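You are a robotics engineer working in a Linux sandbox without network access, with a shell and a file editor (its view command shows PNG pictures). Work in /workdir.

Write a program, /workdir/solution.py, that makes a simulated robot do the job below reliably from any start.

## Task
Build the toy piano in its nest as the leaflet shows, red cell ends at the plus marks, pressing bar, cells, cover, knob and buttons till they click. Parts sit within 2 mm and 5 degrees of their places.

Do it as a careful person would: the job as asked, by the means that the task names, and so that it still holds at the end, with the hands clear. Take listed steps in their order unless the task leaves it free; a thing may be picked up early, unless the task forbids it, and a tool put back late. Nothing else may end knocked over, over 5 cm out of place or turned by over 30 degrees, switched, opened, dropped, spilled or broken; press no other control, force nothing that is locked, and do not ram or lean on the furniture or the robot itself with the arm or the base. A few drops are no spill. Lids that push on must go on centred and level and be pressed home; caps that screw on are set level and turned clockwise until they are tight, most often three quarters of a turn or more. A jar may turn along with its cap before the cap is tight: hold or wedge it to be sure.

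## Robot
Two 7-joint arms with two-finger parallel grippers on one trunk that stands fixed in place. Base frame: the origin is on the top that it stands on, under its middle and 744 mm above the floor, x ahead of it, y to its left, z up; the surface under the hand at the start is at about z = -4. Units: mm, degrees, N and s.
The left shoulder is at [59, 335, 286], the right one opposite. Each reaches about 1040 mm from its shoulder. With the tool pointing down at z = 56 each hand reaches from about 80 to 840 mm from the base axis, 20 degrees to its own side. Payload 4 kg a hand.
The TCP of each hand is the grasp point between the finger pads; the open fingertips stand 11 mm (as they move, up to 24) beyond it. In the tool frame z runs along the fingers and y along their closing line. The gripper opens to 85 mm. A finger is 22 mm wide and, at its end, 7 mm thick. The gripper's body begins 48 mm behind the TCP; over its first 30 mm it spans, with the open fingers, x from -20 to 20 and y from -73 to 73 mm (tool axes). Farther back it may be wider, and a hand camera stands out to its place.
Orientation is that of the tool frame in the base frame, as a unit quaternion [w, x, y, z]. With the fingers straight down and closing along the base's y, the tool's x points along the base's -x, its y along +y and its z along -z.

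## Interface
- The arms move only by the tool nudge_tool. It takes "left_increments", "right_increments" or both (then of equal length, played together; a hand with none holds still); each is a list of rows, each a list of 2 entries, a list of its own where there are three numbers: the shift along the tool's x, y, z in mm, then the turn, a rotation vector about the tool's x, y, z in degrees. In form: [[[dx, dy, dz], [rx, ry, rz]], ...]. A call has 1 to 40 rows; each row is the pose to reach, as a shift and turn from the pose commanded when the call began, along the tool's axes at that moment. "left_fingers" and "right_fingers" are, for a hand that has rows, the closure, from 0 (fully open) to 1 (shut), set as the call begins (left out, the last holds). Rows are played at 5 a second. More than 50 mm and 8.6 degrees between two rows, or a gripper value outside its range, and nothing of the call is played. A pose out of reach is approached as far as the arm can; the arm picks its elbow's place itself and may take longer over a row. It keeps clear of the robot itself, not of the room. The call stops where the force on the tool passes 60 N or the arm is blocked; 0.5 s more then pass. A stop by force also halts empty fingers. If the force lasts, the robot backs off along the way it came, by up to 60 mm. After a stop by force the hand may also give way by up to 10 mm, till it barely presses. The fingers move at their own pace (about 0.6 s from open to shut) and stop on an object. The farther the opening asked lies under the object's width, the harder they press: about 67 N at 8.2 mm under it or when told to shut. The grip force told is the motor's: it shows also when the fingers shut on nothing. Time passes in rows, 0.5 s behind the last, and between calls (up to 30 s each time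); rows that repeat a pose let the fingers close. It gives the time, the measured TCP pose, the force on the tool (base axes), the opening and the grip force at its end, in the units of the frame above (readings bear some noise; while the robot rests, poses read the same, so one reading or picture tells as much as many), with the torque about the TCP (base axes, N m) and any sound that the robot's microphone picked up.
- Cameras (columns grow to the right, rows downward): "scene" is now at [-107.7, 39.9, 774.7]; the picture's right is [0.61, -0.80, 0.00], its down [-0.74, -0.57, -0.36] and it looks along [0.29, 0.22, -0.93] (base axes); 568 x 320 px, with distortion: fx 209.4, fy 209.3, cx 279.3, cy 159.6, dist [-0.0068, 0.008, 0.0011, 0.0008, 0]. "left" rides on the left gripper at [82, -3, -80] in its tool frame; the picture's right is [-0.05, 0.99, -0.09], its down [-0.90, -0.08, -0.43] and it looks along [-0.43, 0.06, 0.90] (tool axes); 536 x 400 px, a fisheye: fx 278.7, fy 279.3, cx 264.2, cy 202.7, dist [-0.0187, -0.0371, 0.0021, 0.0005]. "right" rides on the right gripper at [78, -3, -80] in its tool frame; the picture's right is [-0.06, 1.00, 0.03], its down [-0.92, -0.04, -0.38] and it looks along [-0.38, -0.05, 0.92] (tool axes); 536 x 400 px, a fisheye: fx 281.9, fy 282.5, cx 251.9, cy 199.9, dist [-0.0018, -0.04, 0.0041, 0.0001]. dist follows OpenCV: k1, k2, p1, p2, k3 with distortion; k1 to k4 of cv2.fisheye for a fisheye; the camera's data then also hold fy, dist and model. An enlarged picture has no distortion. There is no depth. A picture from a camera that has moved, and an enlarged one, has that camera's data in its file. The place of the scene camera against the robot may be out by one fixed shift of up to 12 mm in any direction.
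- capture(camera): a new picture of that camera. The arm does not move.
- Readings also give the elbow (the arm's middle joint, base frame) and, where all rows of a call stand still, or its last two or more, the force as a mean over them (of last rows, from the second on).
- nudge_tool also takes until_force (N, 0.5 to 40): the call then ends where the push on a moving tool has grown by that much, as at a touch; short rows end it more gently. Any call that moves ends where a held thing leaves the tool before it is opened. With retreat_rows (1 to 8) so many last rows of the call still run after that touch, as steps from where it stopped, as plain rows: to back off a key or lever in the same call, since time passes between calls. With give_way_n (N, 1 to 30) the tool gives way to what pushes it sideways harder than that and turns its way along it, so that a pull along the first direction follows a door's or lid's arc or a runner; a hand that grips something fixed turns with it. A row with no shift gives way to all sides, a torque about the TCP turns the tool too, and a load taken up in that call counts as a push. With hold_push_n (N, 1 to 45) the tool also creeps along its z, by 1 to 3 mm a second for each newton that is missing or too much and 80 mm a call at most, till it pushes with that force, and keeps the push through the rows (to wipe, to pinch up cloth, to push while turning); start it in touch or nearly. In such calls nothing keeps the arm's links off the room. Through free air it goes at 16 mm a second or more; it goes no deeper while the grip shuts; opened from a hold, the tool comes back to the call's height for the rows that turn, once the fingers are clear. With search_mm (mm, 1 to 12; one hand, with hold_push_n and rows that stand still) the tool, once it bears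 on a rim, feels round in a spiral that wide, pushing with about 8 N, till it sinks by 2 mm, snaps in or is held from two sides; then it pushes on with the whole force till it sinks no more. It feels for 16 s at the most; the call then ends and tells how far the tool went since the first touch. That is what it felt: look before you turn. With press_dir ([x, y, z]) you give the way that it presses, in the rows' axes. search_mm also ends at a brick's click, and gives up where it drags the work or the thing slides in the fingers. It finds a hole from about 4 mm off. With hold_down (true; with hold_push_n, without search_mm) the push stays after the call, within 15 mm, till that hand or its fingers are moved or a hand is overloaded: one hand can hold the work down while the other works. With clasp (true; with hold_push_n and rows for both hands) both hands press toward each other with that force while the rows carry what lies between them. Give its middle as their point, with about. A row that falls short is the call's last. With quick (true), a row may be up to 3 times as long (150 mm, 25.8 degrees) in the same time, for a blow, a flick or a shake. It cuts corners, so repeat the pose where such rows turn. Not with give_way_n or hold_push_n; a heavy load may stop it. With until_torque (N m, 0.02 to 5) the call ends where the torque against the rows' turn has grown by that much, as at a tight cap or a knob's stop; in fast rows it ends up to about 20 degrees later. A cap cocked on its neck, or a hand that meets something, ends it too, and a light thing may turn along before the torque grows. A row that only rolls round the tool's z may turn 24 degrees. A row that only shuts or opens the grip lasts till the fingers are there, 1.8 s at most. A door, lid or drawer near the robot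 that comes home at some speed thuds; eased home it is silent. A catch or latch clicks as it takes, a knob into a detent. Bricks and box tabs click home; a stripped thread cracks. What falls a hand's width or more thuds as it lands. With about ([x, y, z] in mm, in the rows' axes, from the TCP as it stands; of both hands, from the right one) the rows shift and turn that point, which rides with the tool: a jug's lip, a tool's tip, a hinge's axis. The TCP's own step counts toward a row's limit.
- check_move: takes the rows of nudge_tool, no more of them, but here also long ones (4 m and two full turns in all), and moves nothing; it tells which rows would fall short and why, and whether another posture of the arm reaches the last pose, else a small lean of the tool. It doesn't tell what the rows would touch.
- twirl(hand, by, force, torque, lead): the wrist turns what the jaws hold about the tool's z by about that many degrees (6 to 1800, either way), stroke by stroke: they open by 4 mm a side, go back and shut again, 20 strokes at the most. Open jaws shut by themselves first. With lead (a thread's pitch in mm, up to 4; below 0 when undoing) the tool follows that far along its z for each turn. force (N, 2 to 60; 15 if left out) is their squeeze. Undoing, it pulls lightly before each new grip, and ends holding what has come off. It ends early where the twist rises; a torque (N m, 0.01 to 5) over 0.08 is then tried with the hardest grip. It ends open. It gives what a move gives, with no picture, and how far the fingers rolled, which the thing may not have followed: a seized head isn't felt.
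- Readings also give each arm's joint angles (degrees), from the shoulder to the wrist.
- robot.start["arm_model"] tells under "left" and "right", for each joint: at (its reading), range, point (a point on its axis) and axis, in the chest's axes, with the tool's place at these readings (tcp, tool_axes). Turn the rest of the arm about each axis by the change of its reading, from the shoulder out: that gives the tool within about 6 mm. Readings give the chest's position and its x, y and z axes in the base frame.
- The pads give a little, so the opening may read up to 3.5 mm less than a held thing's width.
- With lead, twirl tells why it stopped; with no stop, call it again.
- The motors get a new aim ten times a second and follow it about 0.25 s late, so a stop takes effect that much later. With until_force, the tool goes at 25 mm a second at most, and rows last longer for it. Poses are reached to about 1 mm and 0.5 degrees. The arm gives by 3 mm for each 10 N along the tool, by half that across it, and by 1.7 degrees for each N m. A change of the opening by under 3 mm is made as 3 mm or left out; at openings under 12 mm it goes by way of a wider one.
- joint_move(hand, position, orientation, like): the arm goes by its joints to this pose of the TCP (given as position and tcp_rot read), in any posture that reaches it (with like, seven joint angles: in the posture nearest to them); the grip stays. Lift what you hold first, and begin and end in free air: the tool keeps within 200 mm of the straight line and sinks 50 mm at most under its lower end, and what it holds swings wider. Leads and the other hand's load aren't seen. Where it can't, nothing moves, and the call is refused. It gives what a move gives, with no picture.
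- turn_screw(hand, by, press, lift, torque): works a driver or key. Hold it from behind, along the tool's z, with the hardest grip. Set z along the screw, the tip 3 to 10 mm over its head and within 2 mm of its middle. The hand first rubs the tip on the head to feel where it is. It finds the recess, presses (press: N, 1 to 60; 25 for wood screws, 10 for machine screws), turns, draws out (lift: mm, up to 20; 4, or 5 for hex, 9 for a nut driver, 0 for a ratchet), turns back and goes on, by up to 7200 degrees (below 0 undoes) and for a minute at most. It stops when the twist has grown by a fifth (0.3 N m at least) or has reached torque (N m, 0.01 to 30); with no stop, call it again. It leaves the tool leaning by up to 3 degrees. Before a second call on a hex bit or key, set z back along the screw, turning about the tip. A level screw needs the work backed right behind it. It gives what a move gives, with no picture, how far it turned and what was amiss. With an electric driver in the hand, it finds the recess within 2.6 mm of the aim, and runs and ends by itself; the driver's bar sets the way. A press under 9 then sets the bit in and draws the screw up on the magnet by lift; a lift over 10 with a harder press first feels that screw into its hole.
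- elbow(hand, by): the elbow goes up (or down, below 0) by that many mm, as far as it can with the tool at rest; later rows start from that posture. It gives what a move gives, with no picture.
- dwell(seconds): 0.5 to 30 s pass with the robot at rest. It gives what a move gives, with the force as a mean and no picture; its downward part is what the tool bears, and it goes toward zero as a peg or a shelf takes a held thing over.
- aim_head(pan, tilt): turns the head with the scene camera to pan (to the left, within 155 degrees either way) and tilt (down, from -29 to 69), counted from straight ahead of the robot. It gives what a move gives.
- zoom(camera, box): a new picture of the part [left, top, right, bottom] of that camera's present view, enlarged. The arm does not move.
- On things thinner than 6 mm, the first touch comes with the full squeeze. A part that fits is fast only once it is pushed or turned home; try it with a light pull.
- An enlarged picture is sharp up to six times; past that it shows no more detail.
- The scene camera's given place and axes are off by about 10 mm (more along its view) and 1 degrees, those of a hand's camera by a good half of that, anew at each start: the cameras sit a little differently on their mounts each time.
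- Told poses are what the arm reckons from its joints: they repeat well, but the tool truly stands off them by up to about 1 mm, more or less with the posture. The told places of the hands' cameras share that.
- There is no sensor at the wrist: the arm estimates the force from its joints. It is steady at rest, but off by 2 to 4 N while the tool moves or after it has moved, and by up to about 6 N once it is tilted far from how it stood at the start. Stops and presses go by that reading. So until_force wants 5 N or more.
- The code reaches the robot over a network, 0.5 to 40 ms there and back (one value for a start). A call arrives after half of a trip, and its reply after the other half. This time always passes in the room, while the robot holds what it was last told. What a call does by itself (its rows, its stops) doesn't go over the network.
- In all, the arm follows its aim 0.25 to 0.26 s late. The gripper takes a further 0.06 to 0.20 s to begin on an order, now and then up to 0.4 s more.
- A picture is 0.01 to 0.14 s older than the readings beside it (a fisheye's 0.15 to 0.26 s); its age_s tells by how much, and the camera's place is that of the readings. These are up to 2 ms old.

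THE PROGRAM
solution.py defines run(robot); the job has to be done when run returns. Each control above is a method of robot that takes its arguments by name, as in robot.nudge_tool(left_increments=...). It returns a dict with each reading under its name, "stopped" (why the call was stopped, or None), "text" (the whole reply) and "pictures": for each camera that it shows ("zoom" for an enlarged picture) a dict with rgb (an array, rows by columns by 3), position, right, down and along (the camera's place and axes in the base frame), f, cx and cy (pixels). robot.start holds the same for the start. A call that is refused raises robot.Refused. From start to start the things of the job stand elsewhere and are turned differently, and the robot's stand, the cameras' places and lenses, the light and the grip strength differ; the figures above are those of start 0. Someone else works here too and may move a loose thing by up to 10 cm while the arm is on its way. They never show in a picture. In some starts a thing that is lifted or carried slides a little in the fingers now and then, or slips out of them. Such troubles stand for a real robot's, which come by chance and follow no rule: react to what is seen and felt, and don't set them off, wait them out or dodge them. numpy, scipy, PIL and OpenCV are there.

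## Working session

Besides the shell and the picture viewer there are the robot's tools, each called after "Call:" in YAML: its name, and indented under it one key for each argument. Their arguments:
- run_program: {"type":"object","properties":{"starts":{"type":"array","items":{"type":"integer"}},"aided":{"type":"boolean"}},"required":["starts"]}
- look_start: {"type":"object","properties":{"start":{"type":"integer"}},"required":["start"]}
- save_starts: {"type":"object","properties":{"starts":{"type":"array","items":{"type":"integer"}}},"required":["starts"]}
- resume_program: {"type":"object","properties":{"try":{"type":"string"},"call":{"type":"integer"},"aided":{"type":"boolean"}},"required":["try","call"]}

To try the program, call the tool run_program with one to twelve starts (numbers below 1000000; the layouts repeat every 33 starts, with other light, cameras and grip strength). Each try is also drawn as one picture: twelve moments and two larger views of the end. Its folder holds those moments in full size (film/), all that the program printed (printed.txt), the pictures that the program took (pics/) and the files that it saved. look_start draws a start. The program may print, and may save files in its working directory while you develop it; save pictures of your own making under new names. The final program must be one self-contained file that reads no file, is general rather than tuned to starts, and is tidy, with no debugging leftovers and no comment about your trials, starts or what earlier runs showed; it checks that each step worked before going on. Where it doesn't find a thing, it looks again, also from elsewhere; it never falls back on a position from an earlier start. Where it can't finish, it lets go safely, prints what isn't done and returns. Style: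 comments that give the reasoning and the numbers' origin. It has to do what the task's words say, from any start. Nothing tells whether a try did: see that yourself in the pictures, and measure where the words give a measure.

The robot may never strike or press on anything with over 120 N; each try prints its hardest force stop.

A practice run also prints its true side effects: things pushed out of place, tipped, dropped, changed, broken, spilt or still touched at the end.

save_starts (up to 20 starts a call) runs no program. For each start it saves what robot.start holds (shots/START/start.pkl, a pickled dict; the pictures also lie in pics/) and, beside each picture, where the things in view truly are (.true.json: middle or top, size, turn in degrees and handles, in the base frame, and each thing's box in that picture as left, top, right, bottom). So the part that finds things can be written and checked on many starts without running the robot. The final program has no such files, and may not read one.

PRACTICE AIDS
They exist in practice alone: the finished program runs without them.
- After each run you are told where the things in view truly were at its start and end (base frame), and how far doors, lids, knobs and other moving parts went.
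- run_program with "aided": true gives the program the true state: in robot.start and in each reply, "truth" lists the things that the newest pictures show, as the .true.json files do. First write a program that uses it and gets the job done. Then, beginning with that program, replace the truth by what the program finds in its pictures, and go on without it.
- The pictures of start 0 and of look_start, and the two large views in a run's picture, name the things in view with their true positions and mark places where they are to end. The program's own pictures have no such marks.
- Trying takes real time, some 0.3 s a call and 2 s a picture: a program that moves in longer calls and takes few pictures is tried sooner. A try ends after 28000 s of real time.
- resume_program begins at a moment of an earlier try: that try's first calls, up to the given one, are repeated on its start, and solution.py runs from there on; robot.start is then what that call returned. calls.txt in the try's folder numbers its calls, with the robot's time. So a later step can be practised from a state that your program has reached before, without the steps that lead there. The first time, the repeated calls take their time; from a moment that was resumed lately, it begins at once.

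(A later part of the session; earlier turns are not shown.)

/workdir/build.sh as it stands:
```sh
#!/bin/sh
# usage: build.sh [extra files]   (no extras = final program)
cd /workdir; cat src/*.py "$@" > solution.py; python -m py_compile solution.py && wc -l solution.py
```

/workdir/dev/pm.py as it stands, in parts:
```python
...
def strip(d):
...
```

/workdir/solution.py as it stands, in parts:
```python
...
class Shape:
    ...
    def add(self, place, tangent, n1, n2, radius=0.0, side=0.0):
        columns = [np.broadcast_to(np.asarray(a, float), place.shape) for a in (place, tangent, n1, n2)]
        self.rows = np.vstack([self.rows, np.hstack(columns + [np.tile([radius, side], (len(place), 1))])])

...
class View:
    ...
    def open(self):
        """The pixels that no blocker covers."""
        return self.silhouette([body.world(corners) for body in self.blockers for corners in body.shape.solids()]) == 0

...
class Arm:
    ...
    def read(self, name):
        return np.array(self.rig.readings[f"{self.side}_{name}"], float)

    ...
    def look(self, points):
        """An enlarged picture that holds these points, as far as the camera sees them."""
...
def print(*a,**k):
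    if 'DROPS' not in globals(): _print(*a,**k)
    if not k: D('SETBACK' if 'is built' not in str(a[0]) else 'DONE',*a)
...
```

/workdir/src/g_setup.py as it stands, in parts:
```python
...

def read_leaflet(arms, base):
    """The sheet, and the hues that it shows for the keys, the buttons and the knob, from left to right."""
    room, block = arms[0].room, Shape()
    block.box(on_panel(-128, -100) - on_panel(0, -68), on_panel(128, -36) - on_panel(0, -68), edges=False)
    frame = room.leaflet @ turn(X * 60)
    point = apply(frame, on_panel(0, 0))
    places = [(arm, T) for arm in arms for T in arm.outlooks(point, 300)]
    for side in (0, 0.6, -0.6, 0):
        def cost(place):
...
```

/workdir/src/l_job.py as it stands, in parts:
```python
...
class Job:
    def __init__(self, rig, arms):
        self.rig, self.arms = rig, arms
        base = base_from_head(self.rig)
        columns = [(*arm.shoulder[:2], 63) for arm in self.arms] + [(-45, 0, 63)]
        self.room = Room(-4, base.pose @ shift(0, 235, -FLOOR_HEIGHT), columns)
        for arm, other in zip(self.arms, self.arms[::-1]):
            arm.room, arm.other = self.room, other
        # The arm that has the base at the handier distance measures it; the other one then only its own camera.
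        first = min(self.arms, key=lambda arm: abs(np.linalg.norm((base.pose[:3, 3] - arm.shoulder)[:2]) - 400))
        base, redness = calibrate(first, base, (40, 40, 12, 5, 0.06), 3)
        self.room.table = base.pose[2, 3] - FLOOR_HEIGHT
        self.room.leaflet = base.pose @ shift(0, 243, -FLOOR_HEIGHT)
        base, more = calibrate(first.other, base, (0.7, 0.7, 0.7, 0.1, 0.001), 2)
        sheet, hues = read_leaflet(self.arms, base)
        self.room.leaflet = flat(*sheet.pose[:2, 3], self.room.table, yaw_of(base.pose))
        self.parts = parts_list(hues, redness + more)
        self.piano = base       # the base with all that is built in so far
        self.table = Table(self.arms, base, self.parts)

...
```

```bash
cd /workdir && python3 - <<'EOF'
s=open('src/a_geom.py').read()
head='''"""Builds the toy piano in its nest, in the leaflet's order.

Every thing of the kit has a wire model that is fitted to the edges in the hand cameras' pictures.
The base is measured first, which also tells how the cameras truly sit; the leaflet then gives the
order of the colours, and the base's marks give the way round of the cells. Each part is looked at,
taken in a grasp that also suits its seat, measured again in the fingers together with the piano,
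lowered by feel, and checked by its click or by a last look. A step that fails raises a Setback:
the hands let go safely, and the part is sought anew, however it has come to lie.

Units are mm, degrees, N and s.
"""
'''
if not s.startswith('"""'): open('src/a_geom.py','w').write(head+s)
EOF
./build.sh; python3 - <<'EOF'
import ast,re,collections
src=open('/workdir/solution.py').read(); t=ast.parse(src)
words=collections.Counter(re.findall(r'[A-Za-z_]\w*',re.sub(r'""".*?"""','',re.sub(r'#.*','',src),flags=re.S)))
names=set()
for n in ast.walk(t):
    if isinstance(n,(ast.FunctionDef,ast.ClassDef)): names.add(n.name)
    if isinstance(n,ast.Name) and isinstance(n.ctx,ast.Store): names.add(n.id)
    if isinstance(n,ast.Attribute) and isinstance(n.ctx,ast.Store): names.add(n.attr)
    if isinstance(n,ast.alias): names.add(n.asname or n.name)
    if isinstance(n,ast.arg): names.add(n.arg)
print('once:',[n for n in names if words[n]<2])
for f in ast.walk(t):
    if isinstance(f,ast.FunctionDef):
        st={n.id for n in ast.walk(f) if isinstance(n,ast.Name) and isinstance(n.ctx,ast.Store)}|{a.arg for a in f.args.args}
        ld={n.id for n in ast.walk(f) if isinstance(n,ast.Name) and isinstance(n.ctx,ast.Load)}
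        if st-ld-{'_','self'}: print(f.name,st-ld-{'_','self'})
print(max(map(len,src.splitlines())), [l.strip()[:110] for l in src.splitlines() if re.search(r'\b(trial|truth|debug|earlier run|open\(|TODO|tried|runs? )',l)])
EOF
```

```text
2725 solution.py
once: ['run']
read_leaflet {'base'}
139 ['"""Only the edges that run across x: they alone tell where a long part begins and ends."""', 'def open(self):', '"""The sharp edges, without those that run straight for 100 pixels (some 35 mm), as the rims of the flat trays', 'search: ranges of the same seven values to be tried out in full beforehand.', '"""For each small move to be tried, how well the edge points would then meet the picture\'s edges."""', '"""From 0 to 1, how near each edge point comes to an edge that runs its way, for moves by (point, u or v, try)', '# Finding things roughly: their silhouettes are tried on a picture laid out flat.', 'tried = [(-np.inf, [])]', 'if min(room_a, room_b) > max(room for room, _ in tried):', 'tried.append((min(room_a, room_b, room_for(between)), out[1:] + between + back[-2::-1]))', 'if tried[-1][0] >= wanted:', 'room, poses = max(tried, key=lambda pair: pair[0])', '"""Two slabs just beyond the fingertips, to stand for whatever they have run into."""']
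```

```bash
cd /workdir && sed -i 's/def read_leaflet(arms, base):/def read_leaflet(arms):/' src/g_setup.py && sed -i 's/read_leaflet(self.arms, base)/read_leaflet(self.arms)/' src/l_job.py && ./build.sh && grep -n "read_leaflet" solution.py && cp solution.py dev/final_v1.py
```

```text
2725 solution.py
1414:def read_leaflet(arms):
2275:        sheet, hues = read_leaflet(self.arms)
```

Call:
run_program:
  starts: [266,267,268,269,270,271,272,273,274,275,276]
  aided: false

```text
start 266: the program ran to its end; ended at 2289 s after 850 calls; force stops 0; side effects: piano tray was pushed out of place; picture: runs/052_start266/film.png
truly, at the start (base frame, mm): contact board middle [419.0, -106.0, 10.0], turned -86.0 degrees; dome strip middle [473.0, -110.0, 11.0], turned -94.0 degrees; red piano key middle [222.0, 404.0, 3.0], turned 110.0 degrees; orange piano key middle [333.0, 257.0, 6.0], turned 100.0 degrees; yellow piano key middle [268.0, 195.0, 6.0], turned 106.0 degrees; green piano key middle [431.0, 260.0, 6.0], turned 8.0 degrees; teal piano key middle [344.0, 131.0, 6.0], turned -109.0 degrees; blue piano key middle [587.0, 209.0, 3.0], turned 154.0 degrees; purple piano key middle [396.0, 380.0, 6.0], turned -79.0 degrees; pink piano key middle [182.0, 128.0, 3.0], turned 23.0 degrees; large speaker middle [445.0, -556.0, 2.0], turned 63.0 degrees; key bar middle [512.0, -128.0, 13.0], turned 79.0 degrees; dry cell middle [358.0, -311.0, 12.0], turned 87.0 degrees; dry cell middle [353.0, -397.0, 12.0], turned 87.0 degrees; dry cell middle [275.0, -543.0, 3.0], turned -38.0 degrees; piano cover middle [182.0, -415.0, 19.0], turned -97.0 degrees
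truly, at the end (base frame, mm): contact board middle [232.0, -91.0, 9.0], turned -95.0 degrees; dome strip middle [445.0, 110.0, 8.0], turned -104.0 degrees; red piano key middle [190.0, 473.0, 3.0], turned 119.0 degrees; orange piano key middle [299.0, 369.0, 6.0], turned 116.0 degrees; yellow piano key middle [255.0, 291.0, 6.0], turned 124.0 degrees; green piano key middle [392.0, 400.0, 6.0], turned 25.0 degrees; teal piano key middle [346.0, 251.0, 6.0], turned -92.0 degrees; blue piano key middle [589.0, 210.0, 3.0], turned 156.0 degrees; purple piano key middle [325.0, 505.0, 6.0], turned -63.0 degrees; pink piano key middle [182.0, 128.0, 3.0], turned 23.0 degrees; large speaker middle [445.0, -556.0, 2.0], turned 63.0 degrees; key bar middle [492.0, 140.0, 15.0], turned 96.0 degrees; dry cell middle [358.0, -311.0, 12.0], turned 87.0 degrees; dry cell middle [353.0, -397.0, 12.0], turned 87.0 degrees; dry cell middle [275.0, -543.0, 3.0], turned -38.0 degrees; piano cover middle [182.0, -415.0, 19.0], turned -97.0 degrees
dome strip: it slipped out of the fingers
dome strip: it is not where it was thought to be
dome strip: it is not where it was thought to be
dome strip: it is not where it was thought to be
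dome strip: it is not where it was thought to be
dome strip: it is not where it was thought to be
dome strip: it is not where it was thought to be
dome strip: it is not where it was thought to be
dome strip: no finger can get at it
dome strip: it is not where it was thought to be
dome strip: no finger can get at it
dome strip: no finger can get at it
dome strip: no finger can get at it
dome strip: no finger can get at it
Stopped, as the dome strip could not be fitted. Not fitted: dome strip, red key, orange key, yellow key, green key, teal key, blue key, purple key, pink key, key bar, speaker, cell 1, cell 2, cell 3, cover, purple knob, red button, yellow button, green button.

start 267: the program ran to its end; ended at 1245 s after 699 calls; force stops 0; side effects: none; picture: runs/052_start267/film.png
truly, at the start (base frame, mm): contact board middle [443.0, -94.0, 11.0], turned 100.0 degrees; dome strip middle [492.0, -82.0, 12.0], turned -79.0 degrees; red piano key middle [503.0, 311.0, 4.0], turned 1.0 degrees; orange piano key middle [323.0, 430.0, 4.0], turned -96.0 degrees; yellow piano key middle [374.0, 244.0, 8.0], turned 101.0 degrees; green piano key middle [232.0, 186.0, 8.0], turned 81.0 degrees; teal piano key middle [425.0, 151.0, 8.0], turned 49.0 degrees; blue piano key middle [555.0, 235.0, 4.0], turned 97.0 degrees; purple piano key middle [363.0, 324.0, 8.0], turned 64.0 degrees; pink piano key middle [316.0, 122.0, 8.0], turned -91.0 degrees; large speaker middle [646.0, -389.0, 3.0], turned -147.0 degrees; key bar middle [555.0, -75.0, 9.0], turned 97.0 degrees; dry cell middle [449.0, -302.0, 10.0], turned 108.0 degrees; dry cell middle [461.0, -433.0, 10.0], turned 19.0 degrees; dry cell middle [496.0, -518.0, 10.0], turned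 -152.0 degrees; piano cover middle [244.0, -470.0, 21.0], turned 114.0 degrees
truly, at the end (base frame, mm): contact board middle [253.0, -128.0, 11.0], turned -79.0 degrees; dome strip middle [253.0, -129.0, 17.0], turned 101.0 degrees; red piano key middle [262.0, -24.0, 28.0], turned -79.0 degrees; orange piano key middle [267.0, -52.0, 28.0], turned -79.0 degrees; yellow piano key middle [272.0, -81.0, 28.0], turned -79.0 degrees; green piano key middle [278.0, -109.0, 28.0], turned -79.0 degrees; teal piano key middle [284.0, -137.0, 28.0], turned -78.0 degrees; blue piano key middle [289.0, -165.0, 28.0], turned -79.0 degrees; purple piano key middle [295.0, -193.0, 28.0], turned -79.0 degrees; pink piano key middle [299.0, -222.0, 28.0], turned -79.0 degrees; large speaker middle [346.0, -10.0, 14.0], turned -92.0 degrees; key bar middle [325.0, -114.0, 38.0], turned 101.0 degrees; dry cell middle [380.0, -179.0, 19.0], turned -79.0 degrees; dry cell middle [370.0, -124.0, 19.0], turned -79.0 degrees; dry cell middle [359.0, -70.0, 20.0], turned -80.0 degrees; piano cover middle [345.0, -110.0, 48.0], turned -79.0 degrees
The piano is built.

start 268: the program ran to its end; ended at 1093 s after 643 calls; force stops 0; side effects: none; picture: runs/052_start268/film.png
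truly, at the start (base frame, mm): contact board middle [486.0, 157.0, 13.0], turned 76.0 degrees; dome strip middle [533.0, 146.0, 14.0], turned -100.0 degrees; red piano key middle [662.0, 421.0, 6.0], turned -80.0 degrees; orange piano key middle [529.0, 673.0, 6.0], turned 103.0 degrees; yellow piano key middle [475.0, 387.0, 10.0], turned 67.0 degrees; green piano key middle [493.0, 430.0, 10.0], turned -123.0 degrees; teal piano key middle [224.0, 319.0, 6.0], turned -23.0 degrees; blue piano key middle [429.0, 578.0, 10.0], turned 56.0 degrees; purple piano key middle [375.0, 385.0, 10.0], turned -120.0 degrees; pink piano key middle [434.0, 508.0, 10.0], turned -105.0 degrees; large speaker middle [290.0, -22.0, 5.0], turned 96.0 degrees; key bar middle [578.0, 114.0, 16.0], turned 72.0 degrees; dry cell middle [451.0, -138.0, 12.0], turned 40.0 degrees; dry cell middle [347.0, -140.0, 6.0], turned 7.0 degrees; dry cell middle [338.0, -273.0, 12.0], turned -51.0 degrees; piano cover middle [148.0, -119.0, 23.0], turned -90.0 degrees
truly, at the end (base frame, mm): contact board middle [293.0, 189.0, 13.0], turned 79.0 degrees; dome strip middle [293.0, 189.0, 19.0], turned -101.0 degrees; red piano key middle [339.0, 283.0, 30.0], turned -100.0 degrees; orange piano key middle [333.0, 255.0, 30.0], turned -101.0 degrees; yellow piano key middle [328.0, 227.0, 30.0], turned -100.0 degrees; green piano key middle [323.0, 198.0, 30.0], turned -100.0 degrees; teal piano key middle [318.0, 171.0, 30.0], turned -101.0 degrees; blue piano key middle [313.0, 142.0, 30.0], turned -100.0 degrees; purple piano key middle [308.0, 114.0, 30.0], turned -100.0 degrees; pink piano key middle [302.0, 86.0, 30.0], turned -100.0 degrees; large speaker middle [422.0, 266.0, 17.0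], turned 131.0 degrees; key bar middle [365.0, 176.0, 42.0], turned 80.0 degrees; dry cell middle [413.0, 205.0, 22.0], turned -100.0 degrees; piano cover middle [385.0, 172.0, 50.0], turned -100.0 degrees; volume knob middle [376.0, 76.0, 57.0], turned 34.0 degrees; red tune button middle [359.0, 219.0, 58.0], turned 113.0 degrees
The piano is built.

start 269: the program ran to its end; ended at 1356 s after 765 calls; force stops 0; side effects: none; picture: runs/052_start269/film.png
truly, at the start (base frame, mm): contact board middle [510.0, 309.0, 13.0], turned 74.0 degrees; dome strip middle [560.0, 297.0, 14.0], turned -105.0 degrees; red piano key middle [569.0, 519.0, 10.0], turned -132.0 degrees; orange piano key middle [188.0, 508.0, 6.0], turned 152.0 degrees; yellow piano key middle [721.0, 536.0, 6.0], turned -155.0 degrees; green piano key middle [552.0, 795.0, 6.0], turned 70.0 degrees; teal piano key middle [408.0, 576.0, 10.0], turned 179.0 degrees; blue piano key middle [568.0, 627.0, 10.0], turned 64.0 degrees; purple piano key middle [467.0, 726.0, 10.0], turned 146.0 degrees; pink piano key middle [622.0, 682.0, 10.0], turned -122.0 degrees; large speaker middle [259.0, -29.0, 5.0], turned 126.0 degrees; key bar middle [611.0, 300.0, 16.0], turned 75.0 degrees; dry cell middle [429.0, 122.0, 11.0], turned -88.0 degrees; dry cell middle [303.0, 107.0, 6.0], turned 76.0 degrees; dry cell middle [363.0, -35.0, 11.0], turned 93.0 degrees; piano cover middle [173.0, 90.0, 21.0], turned -102.0 degrees
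truly, at the end (base frame, mm): contact board middle [336.0, 360.0, 12.0], turned 76.0 degrees; dome strip middle [336.0, 360.0, 17.0], turned 76.0 degrees; red piano key middle [385.0, 443.0, 28.0], turned -104.0 degrees; orange piano key middle [379.0, 418.0, 28.0], turned -104.0 degrees; yellow piano key middle [372.0, 392.0, 28.0], turned -104.0 degrees; green piano key middle [366.0, 366.0, 28.0], turned -104.0 degrees; teal piano key middle [359.0, 340.0, 28.0], turned -104.0 degrees; blue piano key middle [352.0, 314.0, 28.0], turned -105.0 degrees; purple piano key middle [346.0, 288.0, 28.0], turned -104.0 degrees; pink piano key middle [339.0, 262.0, 28.0], turned -104.0 degrees; key bar middle [403.0, 342.0, 38.0], turned -104.0 degrees; dry cell middle [449.0, 366.0, 20.0], turned -104.0 degrees; piano cover middle [421.0, 338.0, 46.0], turned -104.0 degrees; volume knob middle [406.0, 249.0, 53.0], turned -59.0 degrees; red tune button middle [400.0, 382.0, 54.0], turned 44.0 degrees; yellow tune button middle [391.0, 345.0, 54.0], turned -45.0 degrees
contact board: it slipped out of the fingers
teal key: it does not lie as it was seen
cell 2: it slipped out of the fingers
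cell 2: it is not where it was thought to be
cell 2: it slipped out of the fingers
cell 2: it slipped out of the fingers
cell 2: the fingers met something beside it
cell 2: it slipped out of the fingers
cell 2: the fingers met something beside it
cover: it slipped out of the fingers
The piano is built.

start 270: the program ran to its end; ended at 1459 s after 786 calls; force stops 0; side effects: none; picture: runs/052_start270/film.png
truly, at the start (base frame, mm): contact board middle [441.0, -63.0, 8.0], turned -96.0 degrees; dome strip middle [488.0, -67.0, 9.0], turned -92.0 degrees; red piano key middle [382.0, 457.0, 1.0], turned 73.0 degrees; orange piano key middle [307.0, 205.0, 6.0], turned 70.0 degrees; yellow piano key middle [306.0, 315.0, 6.0], turned -115.0 degrees; green piano key middle [588.0, 211.0, 1.0], turned 113.0 degrees; teal piano key middle [160.0, 485.0, 1.0], turned -84.0 degrees; blue piano key middle [430.0, 164.0, 6.0], turned -129.0 degrees; purple piano key middle [54.0, 186.0, 1.0], turned -18.0 degrees; pink piano key middle [77.0, 32.0, 1.0], turned 2.0 degrees; large speaker middle [429.0, -454.0, 7.0], turned 59.0 degrees; key bar middle [532.0, -85.0, 11.0], turned -87.0 degrees; dry cell middle [400.0, -281.0, 12.0], turned -93.0 degrees; dry cell middle [433.0, -345.0, 7.0], turned 178.0 degrees; dry cell middle [383.0, -497.0, 8.0], turned -168.0 degrees; piano cover middle [188.0, -371.0, 18.0], turned -91.0 degrees
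truly, at the end (base frame, mm): contact board middle [244.0, -59.0, 8.0], turned 88.0 degrees; dome strip middle [244.0, -59.0, 15.0], turned 88.0 degrees; red piano key middle [276.0, 41.0, 26.0], turned -92.0 degrees; orange piano key middle [274.0, 12.0, 26.0], turned -92.0 degrees; yellow piano key middle [274.0, -16.0, 26.0], turned -92.0 degrees; green piano key middle [273.0, -45.0, 26.0], turned -91.0 degrees; teal piano key middle [272.0, -74.0, 26.0], turned -91.0 degrees; blue piano key middle [271.0, -102.0, 26.0], turned -91.0 degrees; purple piano key middle [271.0, -131.0, 26.0], turned -92.0 degrees; pink piano key middle [270.0, -160.0, 26.0], turned -92.0 degrees; large speaker middle [361.0, 36.0, 12.0], turned 102.0 degrees; key bar middle [318.0, -61.0, 36.0], turned 88.0 degrees; dry cell middle [361.0, -25.0, 17.0], turned -92.0 degrees; dry cell middle [358.0, -136.0, 17.0], turned -92.0 degrees; dry cell middle [359.0, -81.0, 17.0], turned -92.0 degrees; piano cover middle [338.0, -62.0, 45.0], turned -92.0 degrees
contact board: it slipped out of the fingers
contact board: the fingers closed to 19.2 mm with 0 N on a part 22.6 mm wide
contact board: the fingers closed to 19.6 mm with 1 N on a part 22.6 mm wide
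contact board: the fingers closed to 16.4 mm with 3 N on a part 22.6 mm wide
contact board: it slipped out of the fingers
cell 2: it slipped out of the fingers
cell 2: it is not where it was thought to be
The piano is built.

start 271: the program ran to its end; ended at 1189 s after 678 calls; force stops 0; side effects: none; picture: runs/052_start271/film.png
truly, at the start (base frame, mm): contact board middle [489.0, 164.0, 5.0], turned 74.0 degrees; dome strip middle [532.0, 154.0, 6.0], turned -103.0 degrees; red piano key middle [560.0, 387.0, 2.0], turned -74.0 degrees; orange piano key middle [580.0, 491.0, 2.0], turned 74.0 degrees; yellow piano key middle [397.0, 471.0, 2.0], turned -105.0 degrees; green piano key middle [581.0, 438.0, 2.0], turned 80.0 degrees; teal piano key middle [428.0, 683.0, -2.0], turned -135.0 degrees; blue piano key middle [614.0, 681.0, -2.0], turned 80.0 degrees; purple piano key middle [719.0, 387.0, -2.0], turned -69.0 degrees; pink piano key middle [412.0, 549.0, 2.0], turned -114.0 degrees; large speaker middle [289.0, -256.0, -3.0], turned 168.0 degrees; key bar middle [571.0, 153.0, 8.0], turned 71.0 degrees; dry cell middle [401.0, -51.0, 7.0], turned -100.0 degrees; dry cell middle [387.0, -133.0, 7.0], turned -100.0 degrees; dry cell middle [372.0, -215.0, 7.0], turned -100.0 degrees; piano cover middle [171.0, -116.0, 13.0], turned -105.0 degrees
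truly, at the end (base frame, mm): contact board middle [299.0, 208.0, 4.0], turned 77.0 degrees; dome strip middle [299.0, 209.0, 9.0], turned -103.0 degrees; red piano key middle [346.0, 292.0, 20.0], turned -103.0 degrees; orange piano key middle [340.0, 267.0, 20.0], turned -103.0 degrees; yellow piano key middle [334.0, 241.0, 20.0], turned -103.0 degrees; green piano key middle [328.0, 215.0, 20.0], turned -103.0 degrees; teal piano key middle [322.0, 190.0, 20.0], turned -103.0 degrees; blue piano key middle [316.0, 164.0, 20.0], turned -103.0 degrees; purple piano key middle [310.0, 138.0, 20.0], turned -104.0 degrees; pink piano key middle [304.0, 113.0, 20.0], turned -103.0 degrees; key bar middle [365.0, 193.0, 30.0], turned -103.0 degrees; dry cell middle [388.0, 118.0, 12.0], turned -102.0 degrees; dry cell middle [411.0, 217.0, 12.0], turned -104.0 degrees; piano cover middle [384.0, 189.0, 38.0], turned -103.0 degrees; volume knob middle [371.0, 101.0, 45.0], turned 51.0 degrees; red tune button middle [362.0, 233.0, 45.0], turned 91.0 degrees
cover: it slipped out of the fingers
purple knob: it slipped out of the fingers
The piano is built.

start 272: the program ran to its end; ended at 1824 s after 819 calls; force stops 0; side effects: none; picture: runs/052_start272/film.png
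truly, at the start (base frame, mm): contact board middle [440.0, 346.0, 5.0], turned 81.0 degrees; dome strip middle [493.0, 350.0, 6.0], turned -88.0 degrees; red piano key middle [408.0, 712.0, 2.0], turned 3.0 degrees; orange piano key middle [144.0, 751.0, -2.0], turned -165.0 degrees; yellow piano key middle [567.0, 634.0, -2.0], turned 177.0 degrees; green piano key middle [422.0, 876.0, -2.0], turned -87.0 degrees; teal piano key middle [300.0, 679.0, 2.0], turned -86.0 degrees; blue piano key middle [312.0, 621.0, 2.0], turned -75.0 degrees; purple piano key middle [164.0, 560.0, -2.0], turned -16.0 degrees; pink piano key middle [429.0, 598.0, 2.0], turned -38.0 degrees; large speaker middle [497.0, -114.0, 1.0], turned 176.0 degrees; key bar middle [548.0, 346.0, 8.0], turned 91.0 degrees; dry cell middle [419.0, 180.0, -2.0], turned 131.0 degrees; dry cell middle [429.0, 26.0, 4.0], turned 45.0 degrees; dry cell middle [429.0, -115.0, 4.0], turned -43.0 degrees; piano cover middle [165.0, 31.0, 14.0], turned -83.0 degrees
truly, at the end (base frame, mm): contact board middle [252.0, 343.0, 4.0], turned 92.0 degrees; dome strip middle [252.0, 343.0, 10.0], turned -88.0 degrees; red piano key middle [276.0, 439.0, 21.0], turned -89.0 degrees; orange piano key middle [277.0, 412.0, 21.0], turned -89.0 degrees; yellow piano key middle [278.0, 384.0, 21.0], turned -88.0 degrees; green piano key middle [278.0, 357.0, 21.0], turned -88.0 degrees; teal piano key middle [279.0, 330.0, 21.0], turned -89.0 degrees; blue piano key middle [280.0, 302.0, 21.0], turned -88.0 degrees; purple piano key middle [281.0, 274.0, 21.0], turned -88.0 degrees; pink piano key middle [282.0, 247.0, 21.0], turned -88.0 degrees; large speaker middle [357.0, 440.0, 8.0], turned 42.0 degrees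; key bar middle [322.0, 345.0, 31.0], turned -88.0 degrees; dry cell middle [419.0, 180.0, -2.0], turned 131.0 degrees; dry cell middle [375.0, 321.0, 9.0], turned -51.0 degrees; dry cell middle [429.0, -115.0, 4.0], turned -43.0 degrees; piano cover middle [164.0, 31.0, 14.0], turned -83.0 degrees
green key: it does not lie as it was seen
blue key: it has come to lie off its seat
cell 1: it slipped out of the fingers
cell 1: the fingers met something beside it
cell 1: the fingers met something beside it
cell 1: the fingers met something beside it
cell 1: the fingers met something beside it
cell 1: the fingers met something beside it
cell 1: the fingers met something beside it
cell 1: the fingers met something beside it
cell 1: the fingers met something beside it
cell 1: the fingers met something beside it
cell 1: the fingers met something beside it
cell 1: the fingers met something beside it
cell 1: the fingers met something beside it
cell 1: the fingers closed to 17.5 mm with 64 N on a part 14.0 mm wide
cell 1: the fingers met something beside it
Stopped, as the cell 1 could not be fitted. Not fitted: cell 1, cell 2, cell 3, cover, purple knob, red button, yellow button, green button.

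start 273: the program ran to its end; ended at 1340 s after 764 calls; force stops 0; side effects: none; picture: runs/052_start273/film.png
truly, at the start (base frame, mm): contact board middle [423.0, 242.0, 14.0], turned -95.0 degrees; dome strip middle [474.0, 249.0, 16.0], turned -88.0 degrees; red piano key middle [77.0, 537.0, 7.0], turned 18.0 degrees; orange piano key middle [249.0, 537.0, 11.0], turned 123.0 degrees; yellow piano key middle [356.0, 645.0, 11.0], turned -33.0 degrees; green piano key middle [271.0, 452.0, 11.0], turned -68.0 degrees; teal piano key middle [261.0, 639.0, 11.0], turned -118.0 degrees; blue piano key middle [530.0, 540.0, 7.0], turned 148.0 degrees; purple piano key middle [371.0, 486.0, 11.0], turned -130.0 degrees; pink piano key middle [238.0, 755.0, 7.0], turned -64.0 degrees; large speaker middle [584.0, -106.0, 6.0], turned -81.0 degrees; key bar middle [506.0, 228.0, 17.0], turned 93.0 degrees; dry cell middle [379.0, 24.0, 17.0], turned -85.0 degrees; dry cell middle [366.0, -22.0, 13.0], turned 13.0 degrees; dry cell middle [395.0, -153.0, 17.0], turned -85.0 degrees; piano cover middle [171.0, -73.0, 23.0], turned -95.0 degrees
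truly, at the end (base frame, mm): contact board middle [232.0, 240.0, 14.0], turned -88.0 degrees; dome strip middle [232.0, 240.0, 19.0], turned -88.0 degrees; red piano key middle [256.0, 339.0, 31.0], turned -88.0 degrees; orange piano key middle [257.0, 311.0, 31.0], turned -88.0 degrees; yellow piano key middle [258.0, 283.0, 31.0], turned -88.0 degrees; green piano key middle [259.0, 255.0, 31.0], turned -88.0 degrees; teal piano key middle [260.0, 227.0, 31.0], turned -88.0 degrees; blue piano key middle [262.0, 198.0, 31.0], turned -88.0 degrees; purple piano key middle [262.0, 170.0, 31.0], turned -87.0 degrees; pink piano key middle [263.0, 142.0, 31.0], turned -88.0 degrees; large speaker middle [340.0, 341.0, 17.0], turned -35.0 degrees; key bar middle [304.0, 242.0, 41.0], turned -88.0 degrees; dry cell middle [346.0, 226.0, 22.0], turned -88.0 degrees; dry cell middle [344.0, 280.0, 22.0], turned -88.0 degrees; dry cell middle [348.0, 172.0, 23.0], turned -88.0 degrees; piano cover middle [324.0, 243.0, 50.0], turned -88.0 degrees
purple key: it slipped out of the fingers
The piano is built.

start 274: the program ran to its end; ended at 1565 s after 754 calls; force stops 0; side effects: none; picture: runs/052_start274/film.png
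truly, at the start (base frame, mm): contact board middle [467.0, 197.0, 7.0], turned 84.0 degrees; dome strip middle [520.0, 191.0, 8.0], turned -98.0 degrees; red piano key middle [347.0, 537.0, 3.0], turned -89.0 degrees; orange piano key middle [516.0, 440.0, 3.0], turned 66.0 degrees; yellow piano key middle [351.0, 613.0, 3.0], turned -124.0 degrees; green piano key middle [533.0, 599.0, 3.0], turned -129.0 degrees; teal piano key middle [656.0, 457.0, -1.0], turned -4.0 degrees; blue piano key middle [156.0, 379.0, -1.0], turned 17.0 degrees; purple piano key middle [658.0, 678.0, -1.0], turned 80.0 degrees; pink piano key middle [248.0, 622.0, -1.0], turned -15.0 degrees; large speaker middle [497.0, -200.0, -1.0], turned -128.0 degrees; key bar middle [557.0, 197.0, 10.0], turned 85.0 degrees; dry cell middle [378.0, 30.0, -1.0], turned -91.0 degrees; dry cell middle [383.0, -66.0, 5.0], turned -24.0 degrees; dry cell middle [395.0, -251.0, 5.0], turned -139.0 degrees; piano cover middle [199.0, -72.0, 15.0], turned -123.0 degrees
truly, at the end (base frame, mm): contact board middle [282.0, 223.0, 6.0], turned 82.0 degrees; dome strip middle [282.0, 223.0, 11.0], turned -97.0 degrees; red piano key middle [321.0, 312.0, 22.0], turned -98.0 degrees; orange piano key middle [317.0, 285.0, 22.0], turned -97.0 degrees; yellow piano key middle [314.0, 259.0, 22.0], turned -98.0 degrees; green piano key middle [310.0, 233.0, 22.0], turned -97.0 degrees; teal piano key middle [307.0, 207.0, 22.0], turned -97.0 degrees; blue piano key middle [303.0, 180.0, 22.0], turned -97.0 degrees; purple piano key middle [299.0, 155.0, 22.0], turned -98.0 degrees; pink piano key middle [296.0, 128.0, 22.0], turned -97.0 degrees; large speaker middle [398.0, 299.0, 9.0], turned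 89.0 degrees; key bar middle [350.0, 214.0, 31.0], turned -98.0 degrees; dry cell middle [359.0, 172.0, 10.0], turned -97.0 degrees; dry cell middle [386.0, 192.0, 14.0], turned -97.0 degrees; dry cell middle [393.0, 243.0, 13.0], turned -98.0 degrees; piano cover middle [199.0, -72.0, 15.0], turned -123.0 degrees
yellow key: the fingers closed to 0.0 mm with 61 N on a part 7.7 mm wide
cell 3: it slipped out of the fingers
cell 3: the fingers met something beside it
cell 3: the hand met something above it
cell 3: the hand met something above it
cell 3: the hand met something above it
cell 3: the hand met something above it
cell 3: the hand met something above it
cell 3: the hand met something above it
cell 3: the hand met something above it
cell 3: the fingers met something beside it
cell 3: the hand met something above it
cell 3: the hand met something above it
cell 3: the hand met something above it
cell 3: the hand met something above it
cell 3: the hand met something above it
cell 3: the hand met something above it
Stopped, as the cell 3 could not be fitted. Not fitted: cell 3, cover, purple knob, red button, yellow button, green button.

start 275: the program ran to its end; ended at 1457 s after 779 calls; force stops 0; side effects: none; picture: runs/052_start275/film.png
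truly, at the start (base frame, mm): contact board middle [427.0, 326.0, 10.0], turned 92.0 degrees; dome strip middle [476.0, 325.0, 11.0], turned -87.0 degrees; red piano key middle [365.0, 689.0, 6.0], turned -80.0 degrees; orange piano key middle [414.0, 534.0, 6.0], turned 81.0 degrees; yellow piano key middle [279.0, 577.0, 6.0], turned 137.0 degrees; green piano key middle [259.0, 820.0, 2.0], turned 95.0 degrees; teal piano key middle [356.0, 747.0, 6.0], turned 82.0 degrees; blue piano key middle [233.0, 714.0, 6.0], turned 122.0 degrees; purple piano key middle [537.0, 591.0, 2.0], turned -81.0 degrees; pink piano key middle [74.0, 616.0, 2.0], turned 61.0 degrees; large speaker middle [591.0, -39.0, 1.0], turned -100.0 degrees; key bar middle [511.0, 322.0, 13.0], turned -83.0 degrees; dry cell middle [327.0, 89.0, 2.0], turned 110.0 degrees; dry cell middle [378.0, 15.0, 11.0], turned -101.0 degrees; dry cell middle [408.0, -136.0, 6.0], turned 94.0 degrees; piano cover middle [157.0, -12.0, 18.0], turned -86.0 degrees
truly, at the end (base frame, mm): contact board middle [234.0, 312.0, 8.0], turned 93.0 degrees; dome strip middle [235.0, 312.0, 14.0], turned -87.0 degrees; red piano key middle [256.0, 409.0, 25.0], turned -87.0 degrees; orange piano key middle [257.0, 382.0, 25.0], turned -86.0 degrees; yellow piano key middle [259.0, 355.0, 25.0], turned -87.0 degrees; green piano key middle [261.0, 327.0, 25.0], turned -87.0 degrees; teal piano key middle [262.0, 300.0, 25.0], turned -87.0 degrees; blue piano key middle [264.0, 273.0, 25.0], turned -87.0 degrees; purple piano key middle [266.0, 245.0, 25.0], turned -87.0 degrees; pink piano key middle [267.0, 218.0, 25.0], turned -86.0 degrees; large speaker middle [337.0, 412.0, 12.0], turned 127.0 degrees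; key bar middle [305.0, 316.0, 35.0], turned -87.0 degrees; dry cell middle [346.0, 300.0, 16.0], turned -87.0 degrees; dry cell middle [343.0, 353.0, 17.0], turned -87.0 degrees; piano cover middle [325.0, 317.0, 43.0], turned -87.0 degrees; volume knob middle [338.0, 225.0, 51.0], turned -64.0 degrees
dome strip: it slipped out of the fingers
purple key: something is in the way on the free spot
The piano is built.

start 276: the program ran to its end; ended at 1541 s after 814 calls; force stops 0; side effects: none; picture: runs/052_start276/film.png
truly, at the start (base frame, mm): contact board middle [360.0, 306.0, 6.0], turned -76.0 degrees; dome strip middle [416.0, 312.0, 8.0], turned -85.0 degrees; red piano key middle [296.0, 616.0, 2.0], turned 104.0 degrees; orange piano key middle [179.0, 689.0, 2.0], turned 92.0 degrees; yellow piano key middle [314.0, 512.0, 2.0], turned -97.0 degrees; green piano key middle [310.0, 684.0, 2.0], turned -73.0 degrees; teal piano key middle [189.0, 577.0, 2.0], turned 159.0 degrees; blue piano key middle [485.0, 626.0, -1.0], turned -66.0 degrees; purple piano key middle [192.0, 488.0, 2.0], turned -111.0 degrees; pink piano key middle [39.0, 497.0, -1.0], turned -27.0 degrees; large speaker middle [500.0, -142.0, 2.0], turned -107.0 degrees; key bar middle [447.0, 312.0, 9.0], turned 94.0 degrees; dry cell middle [372.0, 128.0, -1.0], turned 6.0 degrees; dry cell middle [383.0, 12.0, 5.0], turned 3.0 degrees; dry cell middle [388.0, -140.0, 5.0], turned -82.0 degrees; piano cover middle [149.0, -63.0, 15.0], turned 82.0 degrees
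truly, at the end (base frame, mm): contact board middle [175.0, 291.0, 5.0], turned -85.0 degrees; dome strip middle [175.0, 291.0, 11.0], turned -85.0 degrees; red piano key middle [193.0, 389.0, 22.0], turned -85.0 degrees; orange piano key middle [195.0, 362.0, 22.0], turned -85.0 degrees; yellow piano key middle [198.0, 335.0, 22.0], turned -85.0 degrees; green piano key middle [201.0, 307.0, 22.0], turned -85.0 degrees; teal piano key middle [203.0, 280.0, 22.0], turned -85.0 degrees; blue piano key middle [206.0, 252.0, 22.0], turned -85.0 degrees; purple piano key middle [207.0, 224.0, 22.0], turned -85.0 degrees; pink piano key middle [210.0, 197.0, 22.0], turned -85.0 degrees; large speaker middle [275.0, 395.0, 9.0], turned -148.0 degrees; key bar middle [245.0, 297.0, 32.0], turned 95.0 degrees; dry cell middle [282.0, 336.0, 14.0], turned -85.0 degrees; dry cell middle [287.0, 283.0, 13.0], turned -85.0 degrees; piano cover middle [265.0, 299.0, 41.0], turned -85.0 degrees; volume knob middle [281.0, 207.0, 48.0], turned 88.0 degrees
orange key: it does not lie as it was seen
pink key: it is not where it was thought to be
The piano is built.
```

```bash
cd /workdir && for s in 266 272 274; do ls runs/052_start$s/pics | grep -c png; ls runs/052_start$s/pics | grep png | tail -3; done; head -3 runs/052_start266/calls.txt | cut -c1-200; cat dev/t22.py
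```

```text
276
897_zoom.png
899_zoom.png
901_zoom.png
205
869_zoom.png
871_zoom.png
878_zoom.png
204
802_zoom.png
804_zoom.png
806_zoom.png
1 3.6 s nudge_tool
2 6.7 s nudge_tool
3 10.3 s nudge_tool
# montage of the last look at the whole piano: t22.py runs...
import sys,glob,cv2,numpy as np
ims=[]
for d in sys.argv[1:]:
    fs=sorted(glob.glob(d+'/pics/*_zoom.png'),key=lambda f:int(f.split('/')[-1].split('_')[0]))
    im=cv2.imread(fs[-14]); h=im.shape[0]; im=cv2.resize(im[h//8:-h//8,h//8:-h//8],(330,330),interpolation=cv2.INTER_AREA)
    cv2.putText(im,d.split('start')[-1],(3,16),0,0.6,(0,255,255),2); ims.append(im)
while len(ims)%4: ims.append(ims[0]*0)
cv2.imwrite('v/a.png',np.vstack([np.hstack(ims[i:i+4]) for i in range(0,len(ims),4)]))
```

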